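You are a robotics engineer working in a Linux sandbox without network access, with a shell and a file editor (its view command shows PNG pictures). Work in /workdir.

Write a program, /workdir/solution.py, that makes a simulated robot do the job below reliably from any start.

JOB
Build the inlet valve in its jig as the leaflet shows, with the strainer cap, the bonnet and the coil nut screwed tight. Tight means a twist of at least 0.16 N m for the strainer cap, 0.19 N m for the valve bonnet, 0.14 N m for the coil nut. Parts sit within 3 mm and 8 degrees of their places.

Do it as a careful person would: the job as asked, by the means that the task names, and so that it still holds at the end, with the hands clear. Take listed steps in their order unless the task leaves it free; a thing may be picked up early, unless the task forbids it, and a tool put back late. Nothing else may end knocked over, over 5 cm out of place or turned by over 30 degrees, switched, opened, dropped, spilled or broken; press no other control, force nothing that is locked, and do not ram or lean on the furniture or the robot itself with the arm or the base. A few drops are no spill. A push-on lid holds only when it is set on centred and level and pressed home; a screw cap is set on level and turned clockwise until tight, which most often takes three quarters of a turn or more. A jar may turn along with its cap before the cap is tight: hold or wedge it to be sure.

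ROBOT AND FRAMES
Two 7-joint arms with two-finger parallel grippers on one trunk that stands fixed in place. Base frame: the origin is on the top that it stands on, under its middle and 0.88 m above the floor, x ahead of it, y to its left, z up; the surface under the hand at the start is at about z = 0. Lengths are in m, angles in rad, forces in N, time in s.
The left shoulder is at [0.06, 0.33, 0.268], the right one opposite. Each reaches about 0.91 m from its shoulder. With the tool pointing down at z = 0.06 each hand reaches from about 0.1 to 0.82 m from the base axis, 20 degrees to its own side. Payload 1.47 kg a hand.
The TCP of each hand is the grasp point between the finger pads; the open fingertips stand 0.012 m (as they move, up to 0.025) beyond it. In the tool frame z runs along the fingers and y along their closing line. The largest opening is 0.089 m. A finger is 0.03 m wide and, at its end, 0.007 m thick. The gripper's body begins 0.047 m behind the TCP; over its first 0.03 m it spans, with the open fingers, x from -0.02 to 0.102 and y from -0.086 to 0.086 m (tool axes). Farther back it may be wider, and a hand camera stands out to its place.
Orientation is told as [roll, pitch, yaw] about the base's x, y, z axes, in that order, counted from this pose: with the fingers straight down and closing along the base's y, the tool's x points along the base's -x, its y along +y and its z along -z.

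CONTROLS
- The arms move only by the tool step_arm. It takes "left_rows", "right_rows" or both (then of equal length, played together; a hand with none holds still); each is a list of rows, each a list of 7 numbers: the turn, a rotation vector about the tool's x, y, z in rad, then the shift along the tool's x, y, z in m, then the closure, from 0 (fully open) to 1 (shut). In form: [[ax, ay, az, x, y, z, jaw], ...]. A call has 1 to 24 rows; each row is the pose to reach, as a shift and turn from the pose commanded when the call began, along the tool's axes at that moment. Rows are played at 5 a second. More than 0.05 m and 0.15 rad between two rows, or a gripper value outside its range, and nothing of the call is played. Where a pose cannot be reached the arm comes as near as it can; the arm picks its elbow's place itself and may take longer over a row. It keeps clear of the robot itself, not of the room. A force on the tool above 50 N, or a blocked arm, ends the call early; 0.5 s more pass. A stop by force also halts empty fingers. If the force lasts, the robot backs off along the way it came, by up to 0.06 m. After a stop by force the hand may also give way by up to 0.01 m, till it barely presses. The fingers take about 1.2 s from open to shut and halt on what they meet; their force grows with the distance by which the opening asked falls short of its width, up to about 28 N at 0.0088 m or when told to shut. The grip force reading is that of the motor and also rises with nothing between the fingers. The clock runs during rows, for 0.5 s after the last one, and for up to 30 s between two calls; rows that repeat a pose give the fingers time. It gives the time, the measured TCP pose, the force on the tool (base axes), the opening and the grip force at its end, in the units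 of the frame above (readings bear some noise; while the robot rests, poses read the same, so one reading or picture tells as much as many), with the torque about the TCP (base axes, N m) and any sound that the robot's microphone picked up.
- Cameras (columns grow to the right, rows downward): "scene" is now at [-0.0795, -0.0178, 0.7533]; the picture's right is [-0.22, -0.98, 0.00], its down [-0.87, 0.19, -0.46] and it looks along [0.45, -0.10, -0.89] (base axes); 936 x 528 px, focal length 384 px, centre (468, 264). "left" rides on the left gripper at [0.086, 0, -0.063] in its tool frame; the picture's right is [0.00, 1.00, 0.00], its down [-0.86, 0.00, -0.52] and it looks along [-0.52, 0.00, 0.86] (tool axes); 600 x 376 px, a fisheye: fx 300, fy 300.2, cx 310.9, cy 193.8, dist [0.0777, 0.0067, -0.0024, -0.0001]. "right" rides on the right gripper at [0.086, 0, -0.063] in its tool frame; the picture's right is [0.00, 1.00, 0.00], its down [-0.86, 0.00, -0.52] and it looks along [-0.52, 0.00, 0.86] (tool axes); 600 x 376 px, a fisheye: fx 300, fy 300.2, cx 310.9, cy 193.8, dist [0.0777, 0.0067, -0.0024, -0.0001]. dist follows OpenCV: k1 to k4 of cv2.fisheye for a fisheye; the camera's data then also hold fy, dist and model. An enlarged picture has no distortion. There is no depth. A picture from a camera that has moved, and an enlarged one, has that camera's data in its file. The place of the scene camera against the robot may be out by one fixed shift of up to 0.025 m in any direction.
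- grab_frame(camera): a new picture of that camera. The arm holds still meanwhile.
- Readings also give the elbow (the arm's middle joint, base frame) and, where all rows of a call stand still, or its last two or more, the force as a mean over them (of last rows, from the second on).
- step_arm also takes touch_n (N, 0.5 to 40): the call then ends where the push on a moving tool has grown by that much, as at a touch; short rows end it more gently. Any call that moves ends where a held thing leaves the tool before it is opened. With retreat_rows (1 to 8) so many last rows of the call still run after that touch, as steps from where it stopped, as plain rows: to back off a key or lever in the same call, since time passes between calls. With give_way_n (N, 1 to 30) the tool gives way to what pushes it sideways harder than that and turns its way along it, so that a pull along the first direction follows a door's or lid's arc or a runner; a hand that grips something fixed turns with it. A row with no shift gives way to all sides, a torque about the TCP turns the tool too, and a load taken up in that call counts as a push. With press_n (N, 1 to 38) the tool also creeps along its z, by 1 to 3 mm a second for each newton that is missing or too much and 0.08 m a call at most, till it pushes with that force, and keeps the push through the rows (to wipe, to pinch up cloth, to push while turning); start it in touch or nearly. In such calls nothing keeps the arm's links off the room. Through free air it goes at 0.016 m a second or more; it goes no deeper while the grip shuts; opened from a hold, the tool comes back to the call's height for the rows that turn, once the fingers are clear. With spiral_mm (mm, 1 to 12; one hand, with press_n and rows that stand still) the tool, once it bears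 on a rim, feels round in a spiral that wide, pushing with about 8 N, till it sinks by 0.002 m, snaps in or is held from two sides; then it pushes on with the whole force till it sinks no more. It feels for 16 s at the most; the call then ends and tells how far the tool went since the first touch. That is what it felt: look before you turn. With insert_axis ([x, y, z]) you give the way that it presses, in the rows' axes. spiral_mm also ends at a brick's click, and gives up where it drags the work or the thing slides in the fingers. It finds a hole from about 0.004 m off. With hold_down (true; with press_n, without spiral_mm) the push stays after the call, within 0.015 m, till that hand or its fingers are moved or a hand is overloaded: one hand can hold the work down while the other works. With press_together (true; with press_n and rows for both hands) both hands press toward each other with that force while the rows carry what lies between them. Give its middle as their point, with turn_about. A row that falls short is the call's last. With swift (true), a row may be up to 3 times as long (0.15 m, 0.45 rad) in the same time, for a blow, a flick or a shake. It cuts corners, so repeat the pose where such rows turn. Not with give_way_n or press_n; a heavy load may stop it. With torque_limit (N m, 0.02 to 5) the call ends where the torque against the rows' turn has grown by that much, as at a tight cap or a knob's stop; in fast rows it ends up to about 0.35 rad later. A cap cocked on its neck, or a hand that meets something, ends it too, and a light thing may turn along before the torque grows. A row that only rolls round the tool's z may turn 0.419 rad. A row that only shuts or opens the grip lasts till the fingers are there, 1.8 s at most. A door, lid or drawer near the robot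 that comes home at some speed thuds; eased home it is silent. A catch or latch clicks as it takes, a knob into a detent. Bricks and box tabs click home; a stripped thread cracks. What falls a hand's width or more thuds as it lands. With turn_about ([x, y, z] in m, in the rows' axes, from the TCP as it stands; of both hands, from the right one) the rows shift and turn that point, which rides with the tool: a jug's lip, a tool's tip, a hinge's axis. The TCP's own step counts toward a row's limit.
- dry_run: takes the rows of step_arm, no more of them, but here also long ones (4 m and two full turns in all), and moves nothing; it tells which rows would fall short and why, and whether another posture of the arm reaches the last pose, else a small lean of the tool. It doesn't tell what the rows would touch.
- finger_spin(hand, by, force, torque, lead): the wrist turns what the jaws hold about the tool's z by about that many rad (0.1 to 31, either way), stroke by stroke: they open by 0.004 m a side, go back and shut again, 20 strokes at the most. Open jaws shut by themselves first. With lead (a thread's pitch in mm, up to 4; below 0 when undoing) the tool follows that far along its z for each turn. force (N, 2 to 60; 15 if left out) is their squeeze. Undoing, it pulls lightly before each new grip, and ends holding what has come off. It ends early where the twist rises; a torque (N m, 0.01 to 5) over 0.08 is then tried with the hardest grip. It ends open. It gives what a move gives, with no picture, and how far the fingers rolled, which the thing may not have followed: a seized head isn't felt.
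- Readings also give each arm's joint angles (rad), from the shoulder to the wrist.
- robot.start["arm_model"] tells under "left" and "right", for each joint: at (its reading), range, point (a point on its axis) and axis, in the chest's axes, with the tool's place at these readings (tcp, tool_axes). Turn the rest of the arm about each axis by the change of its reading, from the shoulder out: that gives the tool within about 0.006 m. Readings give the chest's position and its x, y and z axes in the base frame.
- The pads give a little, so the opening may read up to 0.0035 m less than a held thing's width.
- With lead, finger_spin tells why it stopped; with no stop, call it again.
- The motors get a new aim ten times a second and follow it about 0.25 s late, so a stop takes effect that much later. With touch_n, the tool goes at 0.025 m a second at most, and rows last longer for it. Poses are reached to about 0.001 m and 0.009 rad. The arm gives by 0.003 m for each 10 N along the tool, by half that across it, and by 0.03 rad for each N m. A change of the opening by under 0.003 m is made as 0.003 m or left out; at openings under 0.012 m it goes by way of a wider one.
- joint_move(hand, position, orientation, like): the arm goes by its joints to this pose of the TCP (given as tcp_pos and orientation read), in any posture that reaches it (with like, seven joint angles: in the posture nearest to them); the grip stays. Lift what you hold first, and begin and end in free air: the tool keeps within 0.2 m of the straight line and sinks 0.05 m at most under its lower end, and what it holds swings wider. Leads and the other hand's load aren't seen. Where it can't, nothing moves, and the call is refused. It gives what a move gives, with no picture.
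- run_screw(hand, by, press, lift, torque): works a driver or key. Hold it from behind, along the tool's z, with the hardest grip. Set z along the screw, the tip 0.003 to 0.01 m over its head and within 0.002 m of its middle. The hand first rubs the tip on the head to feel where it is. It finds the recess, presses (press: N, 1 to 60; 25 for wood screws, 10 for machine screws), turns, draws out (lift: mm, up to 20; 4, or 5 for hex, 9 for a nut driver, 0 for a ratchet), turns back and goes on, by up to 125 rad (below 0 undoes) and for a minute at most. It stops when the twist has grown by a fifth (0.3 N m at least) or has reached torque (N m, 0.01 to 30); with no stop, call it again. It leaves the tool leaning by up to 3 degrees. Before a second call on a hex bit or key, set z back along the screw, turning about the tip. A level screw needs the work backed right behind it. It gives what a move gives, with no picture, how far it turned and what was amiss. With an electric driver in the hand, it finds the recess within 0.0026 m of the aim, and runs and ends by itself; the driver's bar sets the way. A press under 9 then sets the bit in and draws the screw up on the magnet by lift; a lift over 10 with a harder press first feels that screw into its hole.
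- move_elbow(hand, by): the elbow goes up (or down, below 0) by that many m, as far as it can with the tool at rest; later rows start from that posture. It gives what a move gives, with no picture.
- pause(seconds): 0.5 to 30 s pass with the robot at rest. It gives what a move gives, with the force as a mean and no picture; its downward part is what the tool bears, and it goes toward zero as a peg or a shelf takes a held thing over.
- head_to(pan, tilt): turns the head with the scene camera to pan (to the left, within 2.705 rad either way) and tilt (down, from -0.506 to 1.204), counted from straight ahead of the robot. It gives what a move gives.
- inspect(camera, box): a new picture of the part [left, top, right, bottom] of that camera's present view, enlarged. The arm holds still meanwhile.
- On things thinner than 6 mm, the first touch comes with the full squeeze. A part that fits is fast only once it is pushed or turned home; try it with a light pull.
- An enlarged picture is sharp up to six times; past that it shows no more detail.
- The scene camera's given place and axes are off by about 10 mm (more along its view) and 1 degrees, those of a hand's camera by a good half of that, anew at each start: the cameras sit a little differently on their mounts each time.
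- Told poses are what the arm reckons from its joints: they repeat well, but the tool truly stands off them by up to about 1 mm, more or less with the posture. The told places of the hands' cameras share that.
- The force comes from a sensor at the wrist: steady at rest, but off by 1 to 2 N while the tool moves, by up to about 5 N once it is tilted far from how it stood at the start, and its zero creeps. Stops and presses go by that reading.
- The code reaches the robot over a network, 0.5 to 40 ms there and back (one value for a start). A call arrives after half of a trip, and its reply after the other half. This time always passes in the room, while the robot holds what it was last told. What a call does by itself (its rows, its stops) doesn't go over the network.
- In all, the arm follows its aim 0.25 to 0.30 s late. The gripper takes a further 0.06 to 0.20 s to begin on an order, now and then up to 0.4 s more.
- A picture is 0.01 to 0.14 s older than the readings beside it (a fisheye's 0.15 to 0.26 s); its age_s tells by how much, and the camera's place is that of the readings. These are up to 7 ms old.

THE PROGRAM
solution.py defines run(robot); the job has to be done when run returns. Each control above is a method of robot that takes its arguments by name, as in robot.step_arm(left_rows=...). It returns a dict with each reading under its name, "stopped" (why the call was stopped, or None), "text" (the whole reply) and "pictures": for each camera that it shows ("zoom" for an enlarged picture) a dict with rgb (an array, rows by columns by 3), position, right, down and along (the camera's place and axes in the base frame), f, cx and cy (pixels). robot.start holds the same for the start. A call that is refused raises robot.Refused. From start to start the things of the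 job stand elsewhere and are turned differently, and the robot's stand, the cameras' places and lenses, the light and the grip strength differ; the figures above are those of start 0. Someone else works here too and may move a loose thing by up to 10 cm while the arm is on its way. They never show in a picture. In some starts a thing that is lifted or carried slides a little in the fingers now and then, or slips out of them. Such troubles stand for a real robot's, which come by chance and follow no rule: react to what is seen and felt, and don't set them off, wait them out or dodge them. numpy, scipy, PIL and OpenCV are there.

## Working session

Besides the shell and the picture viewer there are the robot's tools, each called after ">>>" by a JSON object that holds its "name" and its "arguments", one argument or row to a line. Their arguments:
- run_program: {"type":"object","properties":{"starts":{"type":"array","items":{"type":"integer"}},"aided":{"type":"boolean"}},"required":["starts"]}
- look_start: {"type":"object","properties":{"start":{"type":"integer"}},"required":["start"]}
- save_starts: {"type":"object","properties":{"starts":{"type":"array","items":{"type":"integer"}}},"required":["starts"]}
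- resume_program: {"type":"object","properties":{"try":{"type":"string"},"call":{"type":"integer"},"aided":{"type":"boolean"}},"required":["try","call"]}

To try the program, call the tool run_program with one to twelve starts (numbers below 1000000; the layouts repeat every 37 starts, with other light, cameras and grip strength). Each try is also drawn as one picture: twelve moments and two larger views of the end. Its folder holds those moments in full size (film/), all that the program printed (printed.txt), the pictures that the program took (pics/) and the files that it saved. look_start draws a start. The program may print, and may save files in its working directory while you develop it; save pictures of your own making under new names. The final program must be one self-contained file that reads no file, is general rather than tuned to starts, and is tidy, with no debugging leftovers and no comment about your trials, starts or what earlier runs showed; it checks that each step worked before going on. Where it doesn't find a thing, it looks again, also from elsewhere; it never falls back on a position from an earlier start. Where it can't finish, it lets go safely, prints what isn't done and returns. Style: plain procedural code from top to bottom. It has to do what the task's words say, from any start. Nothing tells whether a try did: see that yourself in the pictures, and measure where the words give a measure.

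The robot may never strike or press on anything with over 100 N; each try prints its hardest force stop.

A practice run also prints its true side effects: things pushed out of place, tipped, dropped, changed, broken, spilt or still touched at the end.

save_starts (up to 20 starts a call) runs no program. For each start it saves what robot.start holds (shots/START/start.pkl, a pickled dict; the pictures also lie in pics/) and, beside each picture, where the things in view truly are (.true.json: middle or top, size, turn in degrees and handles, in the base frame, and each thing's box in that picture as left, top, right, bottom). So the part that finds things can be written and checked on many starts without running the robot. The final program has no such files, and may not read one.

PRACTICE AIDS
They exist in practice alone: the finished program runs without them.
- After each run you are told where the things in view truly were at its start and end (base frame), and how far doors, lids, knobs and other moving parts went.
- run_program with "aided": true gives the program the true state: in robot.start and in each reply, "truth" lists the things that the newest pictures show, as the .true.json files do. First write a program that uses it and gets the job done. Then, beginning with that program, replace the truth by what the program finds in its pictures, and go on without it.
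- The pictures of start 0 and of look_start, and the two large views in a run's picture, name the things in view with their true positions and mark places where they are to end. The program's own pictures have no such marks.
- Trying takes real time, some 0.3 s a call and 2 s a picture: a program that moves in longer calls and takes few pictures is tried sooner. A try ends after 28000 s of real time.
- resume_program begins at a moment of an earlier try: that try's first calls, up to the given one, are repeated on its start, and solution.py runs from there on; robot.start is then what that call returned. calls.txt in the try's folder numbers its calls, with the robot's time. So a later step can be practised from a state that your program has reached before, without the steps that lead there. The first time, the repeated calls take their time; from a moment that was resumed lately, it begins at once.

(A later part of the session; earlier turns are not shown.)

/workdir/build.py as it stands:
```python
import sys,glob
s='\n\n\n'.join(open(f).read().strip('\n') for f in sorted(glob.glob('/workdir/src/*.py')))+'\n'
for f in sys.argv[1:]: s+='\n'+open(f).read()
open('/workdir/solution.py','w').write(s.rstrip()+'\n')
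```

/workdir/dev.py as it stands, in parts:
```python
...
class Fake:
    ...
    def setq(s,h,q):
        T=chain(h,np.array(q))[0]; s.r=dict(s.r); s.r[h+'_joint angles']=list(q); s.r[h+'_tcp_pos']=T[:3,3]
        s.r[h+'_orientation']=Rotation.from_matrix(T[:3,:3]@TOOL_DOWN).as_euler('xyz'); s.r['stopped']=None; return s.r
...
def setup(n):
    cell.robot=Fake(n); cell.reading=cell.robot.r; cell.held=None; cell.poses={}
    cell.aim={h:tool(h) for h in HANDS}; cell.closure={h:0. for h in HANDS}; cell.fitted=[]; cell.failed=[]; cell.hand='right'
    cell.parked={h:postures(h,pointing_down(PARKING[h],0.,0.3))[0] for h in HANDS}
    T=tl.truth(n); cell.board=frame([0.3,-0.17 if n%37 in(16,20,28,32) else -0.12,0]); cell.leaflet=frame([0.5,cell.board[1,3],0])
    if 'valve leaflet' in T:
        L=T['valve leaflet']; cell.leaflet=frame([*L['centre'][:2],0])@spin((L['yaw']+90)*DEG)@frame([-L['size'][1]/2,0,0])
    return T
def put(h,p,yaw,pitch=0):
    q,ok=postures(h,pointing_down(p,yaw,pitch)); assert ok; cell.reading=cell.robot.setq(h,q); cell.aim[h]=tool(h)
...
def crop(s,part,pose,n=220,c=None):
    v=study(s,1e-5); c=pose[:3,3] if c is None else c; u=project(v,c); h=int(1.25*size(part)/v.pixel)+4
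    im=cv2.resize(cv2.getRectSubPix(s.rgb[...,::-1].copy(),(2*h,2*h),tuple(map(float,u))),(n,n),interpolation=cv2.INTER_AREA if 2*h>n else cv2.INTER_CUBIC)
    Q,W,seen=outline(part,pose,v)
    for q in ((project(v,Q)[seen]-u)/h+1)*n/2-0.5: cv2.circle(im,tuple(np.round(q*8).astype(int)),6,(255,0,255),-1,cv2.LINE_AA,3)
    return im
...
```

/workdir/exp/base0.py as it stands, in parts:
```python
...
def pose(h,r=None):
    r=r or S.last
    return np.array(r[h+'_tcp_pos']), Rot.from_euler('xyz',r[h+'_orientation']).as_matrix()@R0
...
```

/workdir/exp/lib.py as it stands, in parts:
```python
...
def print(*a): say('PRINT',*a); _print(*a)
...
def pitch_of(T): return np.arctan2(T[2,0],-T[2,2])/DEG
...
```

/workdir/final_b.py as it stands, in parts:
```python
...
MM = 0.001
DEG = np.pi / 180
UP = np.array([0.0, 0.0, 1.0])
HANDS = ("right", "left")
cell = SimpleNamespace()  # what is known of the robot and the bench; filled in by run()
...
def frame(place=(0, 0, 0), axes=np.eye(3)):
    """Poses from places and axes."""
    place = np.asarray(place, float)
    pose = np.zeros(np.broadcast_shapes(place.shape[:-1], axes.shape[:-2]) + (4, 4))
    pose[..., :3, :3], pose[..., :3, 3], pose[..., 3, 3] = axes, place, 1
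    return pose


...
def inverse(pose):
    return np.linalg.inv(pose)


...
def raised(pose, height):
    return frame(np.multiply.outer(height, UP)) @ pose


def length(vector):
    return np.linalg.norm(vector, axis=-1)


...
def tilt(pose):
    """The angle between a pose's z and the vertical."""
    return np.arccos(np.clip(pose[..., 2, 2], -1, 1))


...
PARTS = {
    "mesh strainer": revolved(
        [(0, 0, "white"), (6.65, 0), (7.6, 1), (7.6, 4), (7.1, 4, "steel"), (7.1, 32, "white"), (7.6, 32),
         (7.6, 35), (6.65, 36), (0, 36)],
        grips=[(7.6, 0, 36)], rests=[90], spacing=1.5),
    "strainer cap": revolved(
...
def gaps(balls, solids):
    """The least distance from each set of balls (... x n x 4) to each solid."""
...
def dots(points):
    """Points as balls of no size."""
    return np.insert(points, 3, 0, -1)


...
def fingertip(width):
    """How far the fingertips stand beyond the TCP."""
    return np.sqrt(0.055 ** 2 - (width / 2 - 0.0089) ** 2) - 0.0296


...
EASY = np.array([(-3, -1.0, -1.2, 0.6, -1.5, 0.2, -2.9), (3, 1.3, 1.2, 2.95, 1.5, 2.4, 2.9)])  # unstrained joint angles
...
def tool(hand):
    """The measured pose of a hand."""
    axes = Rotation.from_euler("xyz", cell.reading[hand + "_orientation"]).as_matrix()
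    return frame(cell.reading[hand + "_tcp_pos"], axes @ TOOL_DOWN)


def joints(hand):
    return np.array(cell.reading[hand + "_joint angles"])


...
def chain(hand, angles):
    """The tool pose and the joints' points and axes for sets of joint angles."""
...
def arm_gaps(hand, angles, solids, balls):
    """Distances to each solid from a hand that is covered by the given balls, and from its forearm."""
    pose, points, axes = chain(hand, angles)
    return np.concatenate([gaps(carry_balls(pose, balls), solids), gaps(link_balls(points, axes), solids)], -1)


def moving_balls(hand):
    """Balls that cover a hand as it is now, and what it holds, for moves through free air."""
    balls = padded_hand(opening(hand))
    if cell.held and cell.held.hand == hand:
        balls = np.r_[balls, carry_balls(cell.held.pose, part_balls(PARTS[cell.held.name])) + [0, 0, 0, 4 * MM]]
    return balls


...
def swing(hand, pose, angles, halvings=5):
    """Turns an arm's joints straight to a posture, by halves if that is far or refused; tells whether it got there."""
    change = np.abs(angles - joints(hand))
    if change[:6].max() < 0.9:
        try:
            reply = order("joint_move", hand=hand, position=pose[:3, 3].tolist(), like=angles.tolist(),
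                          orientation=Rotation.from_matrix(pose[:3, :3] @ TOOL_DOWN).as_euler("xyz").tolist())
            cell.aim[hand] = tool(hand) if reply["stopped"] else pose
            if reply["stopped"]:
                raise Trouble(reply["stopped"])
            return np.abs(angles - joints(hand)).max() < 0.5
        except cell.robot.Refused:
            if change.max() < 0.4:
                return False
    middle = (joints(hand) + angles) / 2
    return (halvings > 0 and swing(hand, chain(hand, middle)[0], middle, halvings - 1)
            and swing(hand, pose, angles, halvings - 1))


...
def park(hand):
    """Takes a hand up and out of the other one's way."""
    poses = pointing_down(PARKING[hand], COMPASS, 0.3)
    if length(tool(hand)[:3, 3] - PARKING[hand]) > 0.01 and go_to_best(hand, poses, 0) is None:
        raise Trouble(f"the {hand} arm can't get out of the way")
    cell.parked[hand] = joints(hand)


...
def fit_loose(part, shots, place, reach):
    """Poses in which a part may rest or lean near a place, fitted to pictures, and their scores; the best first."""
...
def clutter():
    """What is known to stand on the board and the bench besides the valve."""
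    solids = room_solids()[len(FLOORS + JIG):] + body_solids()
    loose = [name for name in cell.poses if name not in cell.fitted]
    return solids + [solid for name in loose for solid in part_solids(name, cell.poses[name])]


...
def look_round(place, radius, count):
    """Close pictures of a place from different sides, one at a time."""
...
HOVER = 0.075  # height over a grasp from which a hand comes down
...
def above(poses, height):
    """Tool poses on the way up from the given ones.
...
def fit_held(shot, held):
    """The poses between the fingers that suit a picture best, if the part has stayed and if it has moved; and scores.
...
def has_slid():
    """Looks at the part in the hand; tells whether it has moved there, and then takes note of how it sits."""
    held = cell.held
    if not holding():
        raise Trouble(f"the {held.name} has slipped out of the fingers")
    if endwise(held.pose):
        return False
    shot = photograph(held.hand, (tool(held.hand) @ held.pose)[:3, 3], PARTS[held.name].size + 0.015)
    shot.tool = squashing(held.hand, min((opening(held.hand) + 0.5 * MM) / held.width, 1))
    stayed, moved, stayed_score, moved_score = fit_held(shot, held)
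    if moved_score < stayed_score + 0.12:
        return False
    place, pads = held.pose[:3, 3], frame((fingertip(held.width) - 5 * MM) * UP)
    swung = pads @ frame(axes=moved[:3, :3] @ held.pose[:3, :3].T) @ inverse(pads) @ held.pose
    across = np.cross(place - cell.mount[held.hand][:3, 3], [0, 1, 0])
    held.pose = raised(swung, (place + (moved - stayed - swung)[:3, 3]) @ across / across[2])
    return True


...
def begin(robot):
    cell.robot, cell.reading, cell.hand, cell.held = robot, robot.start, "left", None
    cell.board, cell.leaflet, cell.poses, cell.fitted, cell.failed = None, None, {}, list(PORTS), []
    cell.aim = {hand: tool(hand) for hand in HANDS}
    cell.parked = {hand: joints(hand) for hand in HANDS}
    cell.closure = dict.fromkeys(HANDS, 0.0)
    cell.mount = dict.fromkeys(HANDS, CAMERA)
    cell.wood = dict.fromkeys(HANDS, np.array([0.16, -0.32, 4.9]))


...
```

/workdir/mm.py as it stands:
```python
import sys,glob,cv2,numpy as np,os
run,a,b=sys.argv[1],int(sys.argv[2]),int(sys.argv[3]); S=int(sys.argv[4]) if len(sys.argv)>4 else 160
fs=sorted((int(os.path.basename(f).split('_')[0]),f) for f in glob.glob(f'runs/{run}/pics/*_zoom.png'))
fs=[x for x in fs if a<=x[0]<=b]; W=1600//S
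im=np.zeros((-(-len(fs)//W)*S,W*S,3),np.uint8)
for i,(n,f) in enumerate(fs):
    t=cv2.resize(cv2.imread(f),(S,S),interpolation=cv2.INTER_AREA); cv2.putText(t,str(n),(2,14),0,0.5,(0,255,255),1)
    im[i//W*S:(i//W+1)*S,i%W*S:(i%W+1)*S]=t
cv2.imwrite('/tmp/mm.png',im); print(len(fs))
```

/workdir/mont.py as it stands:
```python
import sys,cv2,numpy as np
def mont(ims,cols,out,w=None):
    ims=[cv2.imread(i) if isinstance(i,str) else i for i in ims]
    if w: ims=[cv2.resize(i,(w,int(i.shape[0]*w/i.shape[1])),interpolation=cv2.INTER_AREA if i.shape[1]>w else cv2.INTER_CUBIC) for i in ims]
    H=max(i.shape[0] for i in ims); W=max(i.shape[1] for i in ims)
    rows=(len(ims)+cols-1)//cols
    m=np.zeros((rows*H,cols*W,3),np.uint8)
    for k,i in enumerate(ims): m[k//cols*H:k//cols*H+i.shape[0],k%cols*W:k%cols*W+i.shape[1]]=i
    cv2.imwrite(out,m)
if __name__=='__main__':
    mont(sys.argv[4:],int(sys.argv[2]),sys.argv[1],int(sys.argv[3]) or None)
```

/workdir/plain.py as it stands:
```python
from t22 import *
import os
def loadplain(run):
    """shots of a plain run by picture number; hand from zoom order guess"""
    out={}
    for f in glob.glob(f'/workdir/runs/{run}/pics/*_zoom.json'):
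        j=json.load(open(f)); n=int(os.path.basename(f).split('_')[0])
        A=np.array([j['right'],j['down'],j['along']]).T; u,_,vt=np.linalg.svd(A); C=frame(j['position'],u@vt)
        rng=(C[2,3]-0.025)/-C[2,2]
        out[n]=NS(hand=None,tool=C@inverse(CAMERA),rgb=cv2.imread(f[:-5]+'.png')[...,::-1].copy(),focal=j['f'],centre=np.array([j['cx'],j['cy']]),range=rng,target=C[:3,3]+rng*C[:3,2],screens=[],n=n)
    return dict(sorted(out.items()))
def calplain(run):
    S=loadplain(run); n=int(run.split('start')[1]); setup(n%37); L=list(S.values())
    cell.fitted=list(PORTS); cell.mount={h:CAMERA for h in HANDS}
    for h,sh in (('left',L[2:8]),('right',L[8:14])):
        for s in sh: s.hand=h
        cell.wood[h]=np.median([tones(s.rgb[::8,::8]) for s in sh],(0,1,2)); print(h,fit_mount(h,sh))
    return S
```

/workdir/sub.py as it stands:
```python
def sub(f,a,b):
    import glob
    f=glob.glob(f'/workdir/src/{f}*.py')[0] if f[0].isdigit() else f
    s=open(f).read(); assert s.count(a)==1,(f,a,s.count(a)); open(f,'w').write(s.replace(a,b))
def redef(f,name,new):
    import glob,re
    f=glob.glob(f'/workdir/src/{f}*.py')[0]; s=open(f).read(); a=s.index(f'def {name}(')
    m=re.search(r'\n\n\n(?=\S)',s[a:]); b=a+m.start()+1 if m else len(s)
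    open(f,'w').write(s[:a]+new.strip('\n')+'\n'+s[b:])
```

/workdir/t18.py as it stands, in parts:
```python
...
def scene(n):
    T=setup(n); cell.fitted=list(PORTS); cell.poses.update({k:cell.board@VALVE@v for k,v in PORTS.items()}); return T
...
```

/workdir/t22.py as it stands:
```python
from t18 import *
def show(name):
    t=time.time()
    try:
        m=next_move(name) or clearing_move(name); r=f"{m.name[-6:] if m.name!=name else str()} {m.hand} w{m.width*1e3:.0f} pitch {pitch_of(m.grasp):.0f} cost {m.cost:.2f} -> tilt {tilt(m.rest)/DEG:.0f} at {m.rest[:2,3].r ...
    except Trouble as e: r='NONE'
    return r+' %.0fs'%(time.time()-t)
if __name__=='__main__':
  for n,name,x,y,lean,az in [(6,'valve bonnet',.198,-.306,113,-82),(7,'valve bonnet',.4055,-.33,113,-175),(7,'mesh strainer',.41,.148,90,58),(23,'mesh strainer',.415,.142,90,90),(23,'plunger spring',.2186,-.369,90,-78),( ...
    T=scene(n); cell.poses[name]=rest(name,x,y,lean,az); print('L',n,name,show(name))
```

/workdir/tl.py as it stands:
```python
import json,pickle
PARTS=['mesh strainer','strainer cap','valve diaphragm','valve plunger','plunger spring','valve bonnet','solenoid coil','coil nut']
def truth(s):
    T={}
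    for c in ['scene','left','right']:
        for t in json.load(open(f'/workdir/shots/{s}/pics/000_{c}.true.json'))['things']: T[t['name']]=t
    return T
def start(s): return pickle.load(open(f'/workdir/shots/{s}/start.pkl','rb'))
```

View /tmp/mm.png

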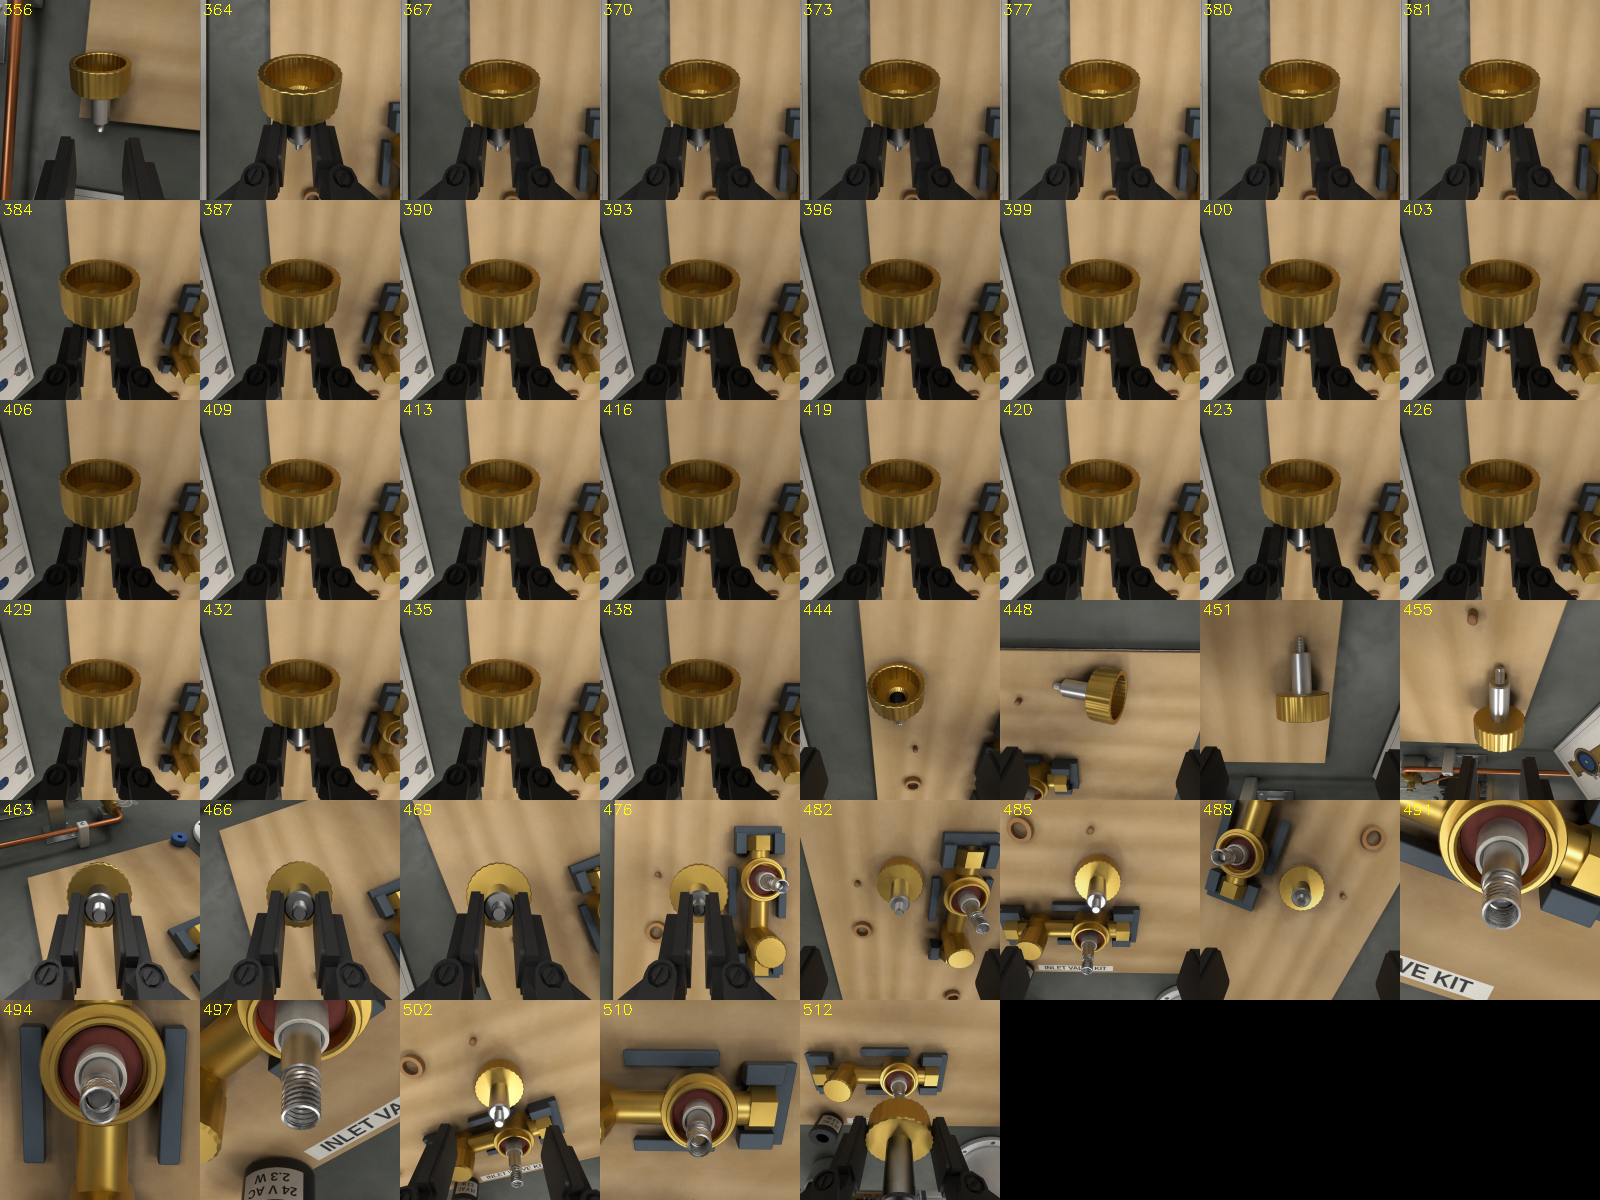

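```bash
cd /workdir; cat > t65.py <<'EOF'
from plain import *
import dev
S=calplain('048_start2019'); name='valve bonnet'; part=PARTS[name]
ks=[k for k in S if 335<k<360]; print(ks)
for h in HANDS:
    sh=[S[k] for k in ks[-4:-1]]
    for s in sh: s.hand=h
    P,sc=fit_loose(part,sh,np.mean([s.target for s in sh],0),0.04); print(h,P[0,:3,3],tilt(P[0])/DEG,sc[0])
    if sc[0]>0.8: P0=P[0]; 
cell.poses[name]=P0
hv=S[356].tool; print('hover',hv[:3,3],pitch_of(hv))
g=hv
for _ in range(10): g=frame(hv[:3,3]-above(g,HOVER)[:3,3])@g
held=NS(hand='right',name=name,pose=inverse(g)@P0,width=0.018); held.pose[1,3]=0
d=lambda P:'x %.1f y %.1f z %.1f ang %.1f'%(*(P[:3,3]*1e3),np.arctan2(P[0,2],P[2,2])/DEG)
ims=[]
for h in HANDS:
  held.hand=h; held.pose=inverse(g)@P0; held.pose[1,3]=0; print(h,'start',d(held.pose))
  for k in (364,367,370,373,384,387):
    s=NS(**vars(S[k])); s.hand=h; s.tool=np.eye(4); s.range=length(held.pose[:3,3]-cell.mount[h][:3,3])
    st,mv,a,b=fit_held(s,held); print(k,'stayed',d(st),'%.2f'%a,'moved',d(mv),'%.2f'%b)
    if k in (364,373): ims+=[crop(s,part,st,380),crop(s,part,mv,380)]
    if b>a+0.12:
        place, pads = held.pose[:3, 3], frame((fingertip(held.width) - 5 * MM) * UP)
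        swung = pads @ frame(axes=mv[:3, :3] @ held.pose[:3, :3].T) @ inverse(pads) @ held.pose
        across = np.cross(place - cell.mount[held.hand][:3, 3], [0, 1, 0])
        held.pose = raised(swung, (place + (mv - st - swung)[:3, 3]) @ across / across[2]); print('    ->',d(held.pose))
cv2.imwrite('/tmp/mm.png',np.vstack([np.hstack(ims[:4]),np.hstack(ims[4:])]))
EOF
python3 t65.py
```

```text
left 0.00015311274780301846
right 0.00016503816635241278
[336, 340, 344, 348, 356]
right [ 0.4226 -0.3405  0.0291] 112.99999998991629 0.5973762916703627
left [ 0.4196 -0.3408  0.0291] 113.000000062951 0.9050877329046384
hover [ 0.4536 -0.3375  0.1222] 24.998221044715525
right start x 11.2 y 0.0 z 25.1 ang -92.0
364 stayed x 8.9 y 0.0 z 27.2 ang -91.9 0.49 moved x 6.6 y 0.0 z 26.1 ang -91.3 0.82
    -> x 11.3 y 0.0 z 21.4 ang -91.3
367 stayed x 9.1 y 0.0 z 23.7 ang -91.1 0.70 moved x 6.5 y 0.0 z 26.0 ang -91.3 0.82
370 stayed x 9.1 y 0.0 z 23.7 ang -91.2 0.70 moved x 6.8 y 0.0 z 25.5 ang -91.8 0.82
373 stayed x 9.1 y 0.0 z 23.7 ang -91.1 0.70 moved x 6.6 y 0.0 z 25.8 ang -91.5 0.81
384 stayed x 9.1 y 0.0 z 23.7 ang -91.2 0.76 moved x 6.6 y 0.0 z 26.0 ang -91.2 0.87
387 stayed x 9.1 y 0.0 z 23.6 ang -91.2 0.76 moved x 6.6 y 0.0 z 25.9 ang -91.4 0.88
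    -> x 11.3 y 0.0 z 21.1 ang -91.4
left start x 11.2 y 0.0 z 25.1 ang -92.0
364 stayed x 12.5 y -0.1 z 23.6 ang -92.0 0.26 moved x 10.6 y 0.0 z 23.9 ang -112.8 0.55
    -> x 8.8 y -0.0 z 26.1 ang -112.8
367 stayed x 6.9 y 0.2 z 28.4 ang -112.9 0.57 moved x 6.6 y 0.0 z 28.1 ang -113.9 0.56
370 stayed x 6.9 y 0.2 z 28.4 ang -112.9 0.56 moved x 7.5 y -0.0 z 15.6 ang -91.8 0.57
373 stayed x 6.9 y 0.2 z 28.4 ang -112.9 0.56 moved x 6.8 y 0.0 z 28.5 ang -113.1 0.54
384 stayed x 10.1 y -0.1 z 24.6 ang -112.9 0.53 moved x 6.9 y -0.0 z 18.8 ang -92.2 0.61
387 stayed x 10.1 y -0.1 z 24.6 ang -112.9 0.53 moved x 6.9 y -0.0 z 18.9 ang -92.2 0.60
```

View /tmp/mm.png

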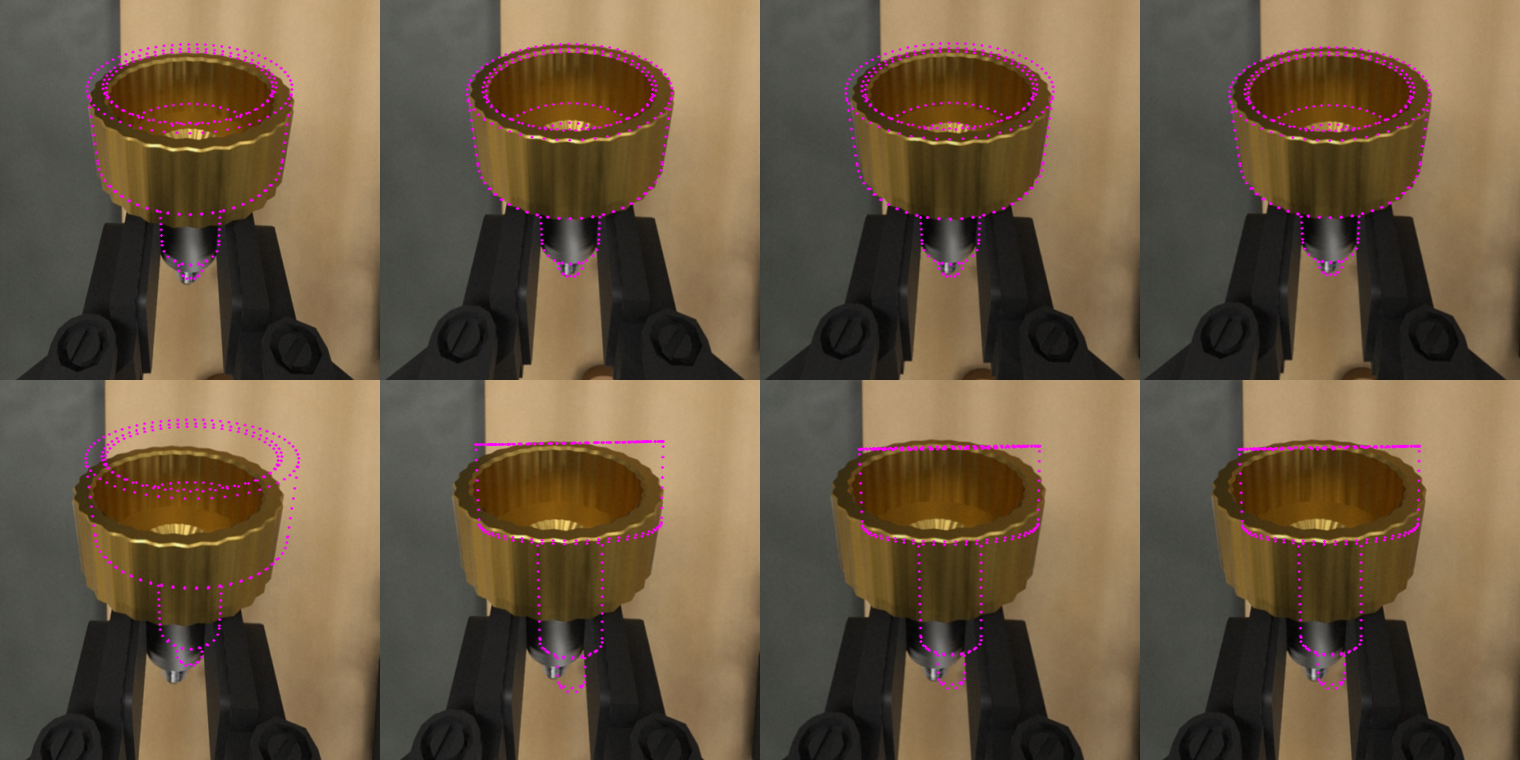

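```bash
cd /workdir; grep -H finger_spin runs/048_start2018/calls.txt runs/048_start2022/calls.txt runs/048_start2020/calls.txt | cut -c6-; python3 mm.py 048_start2018 540 860 145
```

```text
048_start2018/calls.txt:377 762.1 s finger_spin
048_start2018/calls.txt:379 814.4 s finger_spin
048_start2018/calls.txt:683 1422.5 s finger_spin
048_start2018/calls.txt:685 1476.0 s finger_spin
048_start2018/calls.txt:768 1667.3 s finger_spin
048_start2018/calls.txt:770 1732.0 s finger_spin
048_start2018/calls.txt:772 1773.0 s finger_spin
048_start2018/calls.txt:838 1872.0 s finger_spin
048_start2022/calls.txt:257 515.5 s finger_spin
048_start2022/calls.txt:259 568.5 s finger_spin
048_start2022/calls.txt:472 991.4 s finger_spin
048_start2022/calls.txt:474 1044.3 s finger_spin
048_start2022/calls.txt:558 1231.1 s finger_spin
048_start2022/calls.txt:560 1285.7 s finger_spin
048_start2022/calls.txt:562 1333.9 s finger_spin
048_start2020/calls.txt:338 609.6 s finger_spin
048_start2020/calls.txt:340 662.4 s finger_spin
048_start2020/calls.txt:517 1018.6 s finger_spin
048_start2020/calls.txt:519 1070.6 s finger_spin
048_start2020/calls.txt:582 1222.1 s finger_spin
048_start2020/calls.txt:584 1285.3 s finger_spin
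048_start2020/calls.txt:586 1334.7 s finger_spin
69
```

View /tmp/mm.png

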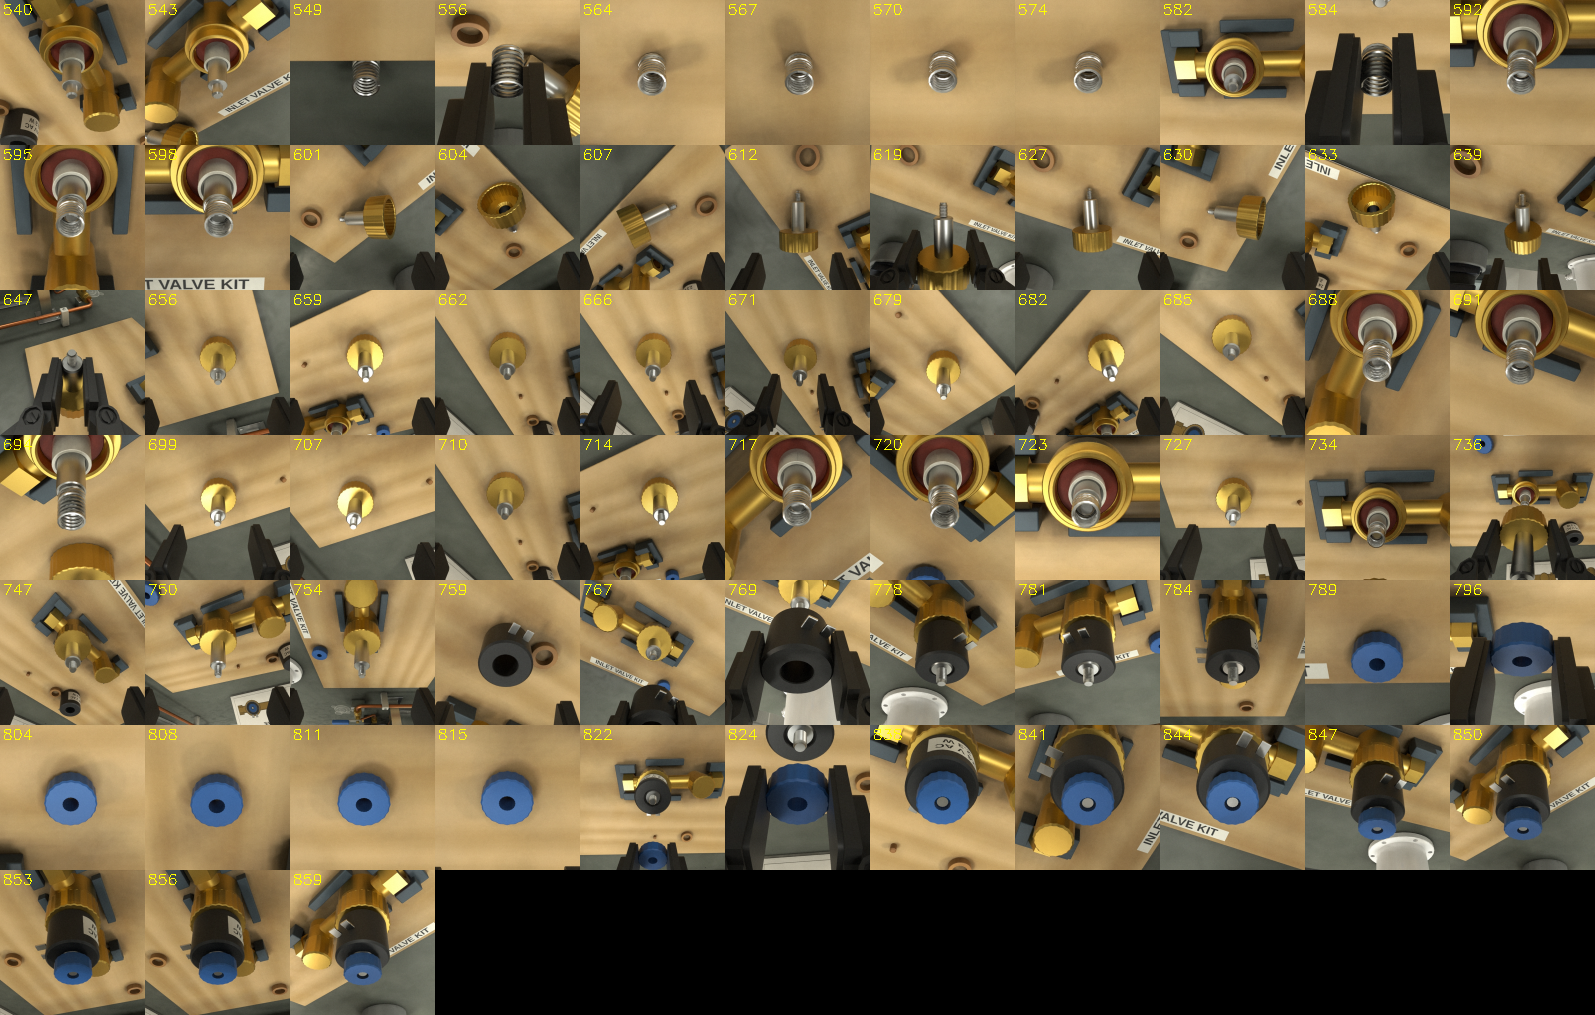

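```bash
cd /workdir; cat > e6.py <<'EOF'
from sub import *
redef('40','route','''def waypoints(hand, goal, solids, balls):
    """Postures for a way to a goal to pass: chance ones, ever farther from the straight way, and those it came by."""
    start, chance = joints(hand), np.random.default_rng(0)
    low, high = np.array(cell.robot.start["arm_model"][hand]["range"]).T
    lowest, highest = np.min([EASY[0], start, goal], 0), np.max([EASY[1], start, goal], 0)
    for attempt in range(400):
        if attempt == 150:
            yield from reversed(cell.passed[hand][-20:])
        spread = (0.15 + attempt / 250) * np.array([0.6, 1, 0.5, 1, 0.5, 0.8, 1.5])
        via = start + chance.uniform() * (goal - start) + chance.normal(0, spread)
        via = via.clip(lowest - attempt / 400, highest + attempt / 400).clip(low + 0.1, high - 0.1)
        if chain(hand, via)[0][2, 2] < -0.2 and (arm_gaps(hand, via, solids, balls) > 20 * MM).all():
            yield via


def route(hand, goal, solids):
    """Postures to pass on a clear way to a goal posture; None if no way is found."""
    start, balls = joints(hand), moving_balls(hand)
    least = np.minimum(arm_gaps(hand, np.array([start, goal]), solids, balls).min(0), 0.03)
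    least = np.minimum(least - 1 * MM, 0.7 * least)

    def clear(one, two):
        count = int((np.abs(two - one) * [1, 1, 1, 1, 0.7, 0.7, 0.3]).sum() / 0.04) + 2
        way = np.linspace(one, two, count)
        return all((arm_gaps(hand, part, solids, balls) > least).all()
                   for part in (way[count // 2::count], way[::5], way))

    if clear(start, goal):
        return []
    ahead, behind = [[start]], [[goal]]
    for via in waypoints(hand, goal, solids, balls):
        found = []
        for ways in (ahead, behind):
            nearest = sorted(ways[1:], key=lambda way: length(way[-1] - via))
            way = next((way for way in ways[:1] + nearest[:2] if clear(way[-1], via)), None)
            if way:
                ways.append(way + [via])
            found.append(way)
        if all(found):
            return found[0][1:] + [via] + found[1][:0:-1]
    return None
''')
sub('40','''            cell.aim[hand] = tool(hand) if reply["stopped"] else pose
''','''            cell.aim[hand] = tool(hand) if reply["stopped"] else pose
            cell.passed[hand].append(joints(hand))
''')
sub('80','''    cell.closure = dict''','''    cell.passed = {hand: [] for hand in HANDS}
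    cell.closure = dict''')
sub('70','''    held.pose = raised(swung, (place + (moved - stayed - swung)[:3, 3]) @ across / across[2])
    return True
''','''    before, held.pose = held.pose, raised(swung, (place + (moved - stayed - swung)[:3, 3]) @ across / across[2])
    return length((held.pose - before)[:3].T) @ [0, 0, 0.04, 1] > 1 * MM
''')
sub('dev.py',"cell.hand='right'\n","cell.hand='right'; cell.passed={h:[] for h in HANDS}\n")
EOF
python3 e6.py
cat > t66.py <<'EOF'
from plain import *
import dev
cv2.setNumThreads(1)
dev.photograph=lambda hand,target,radius: NS(hand=hand,tool=tool(hand))
rng=np.random.default_rng(int(sys.argv[1])); bad=[0,0]; N=0
for it in range(int(sys.argv[2])):
    n=int(rng.integers(37)) if it else 2021; T=scene(n); cell.hand='right' if rng.random()<0.7 or not it else 'left'
    for h in HANDS: cell.reading=cell.robot.setq(h,cell.parked[h])
    by=cell.board[1,3]
    if cell.hand=='right': p=np.array([rng.uniform(0.12,0.5),by+rng.uniform(-0.3,-0.15),0.01])
    else: p=np.array([rng.uniform(0.12,0.5),by+rng.choice([-1,1])*rng.uniform(0.15,0.3),0.01])
    if not it: p=np.array([.2186,-.369,0.006])
    if gaps(dots(p[None]),clutter()).min()<0.01: continue
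    put(cell.hand,[0.3,by,0.2],rng.uniform(-1,1))
    try:
      for k,s in enumerate(look_round(p,0.03,3)):
        h=cell.hand; q=joints(h); tr=list(cell.passed[h]); res=[]
        for use in (0,1):
            cell.reading=cell.robot.setq(h,q); cell.passed[h]=list(tr) if use else []; l0=len(cell.robot.log)
            try: park(h); res.append(len(cell.robot.log)-l0)
            except Trouble: res.append(None); bad[use]+=1
            if res[0] is not None: break
        N+=1
        if res[0] is None: print(n,h,p.round(3),k,q.round(2),res,flush=True)
        cell.reading=cell.robot.setq(h,q); cell.passed[h]=tr
    except Trouble as e: print('T',e)
print(N,bad)
EOF
export OMP_NUM_THREADS=1 OPENBLAS_NUM_THREADS=1; timeout 550 python3 t66.py 1 250 > /tmp/a1 & timeout 550 python3 t66.py 2 250 > /tmp/a2; wait; cat /tmp/a1 /tmp/a2
```

```text
2021 right [ 0.219 -0.369  0.006] 1 [-1.   -0.94 -0.03  3.03  0.23  1.24  0.85] [None, 3]
2021 right [ 0.219 -0.369  0.006] 1 [-1.   -0.94 -0.03  3.03  0.23  1.24  0.85] [None, 3]Traceback (most recent call last):
  File "/workdir/t66.py", line 14, in <module>
    put(cell.hand,[0.3,by,0.2],rng.uniform(-1,1))
    ~~~^^^^^^^^^^^^^^^^^^^^^^^^^^^^^^^^^^^^^^^^^^
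  File "/workdir/dev.py", line 41, in put
    q,ok=postures(h,pointing_down(p,yaw,pitch)); assert ok; cell.reading=cell.robot.setq(h,q); cell.aim[h]=tool(h)
                                                        ^^
AssertionError
Traceback (most recent call last):
  File "/workdir/t66.py", line 14, in <module>
    put(cell.hand,[0.3,by,0.2],rng.uniform(-1,1))
    ~~~^^^^^^^^^^^^^^^^^^^^^^^^^^^^^^^^^^^^^^^^^^
  File "/workdir/dev.py", line 41, in put
    q,ok=postures(h,pointing_down(p,yaw,pitch)); assert ok; cell.reading=cell.robot.setq(h,q); cell.aim[h]=tool(h)
                                                        ^^
AssertionError
```

```bash
cd /workdir; sed -i 's/    put(cell.hand,\[0.3,by,0.2\],rng.uniform(-1,1))/    go_to_best(cell.hand,pointing_down([0.3,by,0.2],COMPASS),rng.random(16))/' t66.py
export OMP_NUM_THREADS=1 OPENBLAS_NUM_THREADS=1; timeout 550 python3 t66.py 1 300 > /tmp/a1 & timeout 550 python3 t66.py 2 300 > /tmp/a2; wait; cat /tmp/a1 /tmp/a2
```

```text
2021 right [ 0.219 -0.369  0.006] 1 [-1.   -0.94 -0.03  3.03  0.23  1.24  0.85] [None, 3]
26 right [ 0.203 -0.367  0.01 ] 1 [-0.88 -0.77 -0.03  2.93  0.18  1.22  0.6 ] [None, 7]
15 right [ 0.208 -0.336  0.01 ] 2 [-0.77 -0.88 -0.03  2.98  0.2   1.26  0.71] [None, 3]
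29 right [ 0.173 -0.376  0.01 ] 1 [-1.01 -0.82 -0.02  2.95  0.14  1.27  0.48] [None, 3]
0 right [ 0.17  -0.378  0.01 ] 1 [-0.75 -0.8  -0.02  3.04  0.12  1.18  0.36] [None, 4]
13 right [ 0.198 -0.365  0.01 ] 1 [-0.89 -0.79 -0.03  2.94  0.18  1.24  0.59] [None, 7]
29 right [ 0.199 -0.372  0.01 ] 1 [-0.9  -0.76 -0.02  2.92  0.17  1.22  0.57] [None, 7]
11 right [ 0.213 -0.349  0.01 ] 2 [-0.79 -0.81 -0.03  2.95  0.2   1.23  0.68] [None, 3]
35 right [ 0.235 -0.359  0.01 ] 2 [-0.9  -0.95 -0.03  3.02  0.25  1.23  0.94] [None, 5]
823 [9, 0]
2021 right [ 0.219 -0.369  0.006] 1 [-1.   -0.94 -0.03  3.03  0.23  1.24  0.85] [None, 3]
19 right [ 0.218 -0.379  0.01 ] 2 [-1.03 -0.89 -0.03  2.99  0.23  1.23  0.82] [None, 4]
5 right [ 0.178 -0.379  0.01 ] 1 [-0.73 -0.76 -0.02  3.02  0.12  1.16  0.37] [None, 4]
14 right [ 0.227 -0.365  0.01 ] 2 [-0.95 -0.94 -0.03  3.02  0.24  1.24  0.9 ] [None, 3]
34 right [ 0.188 -0.415  0.01 ] 2 [-0.87 -0.87 -0.03  3.05  0.16  1.17 -2.53] [None, 6]
14 right [ 0.187 -0.355  0.01 ] 2 [-0.9  -0.87 -0.02  2.97  0.17  1.28  0.58] [None, 5]
824 [6, 0]
```

```bash
cd /workdir; python3 build.py; python3 lint.py | grep -v "undefined \[\]"; awk 'length>120 {print FNR": "$0}' solution.py; python3 -c "import solution"; cp solution.py final_c.py
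```

```text
unused top ['run']
3 blank []
```

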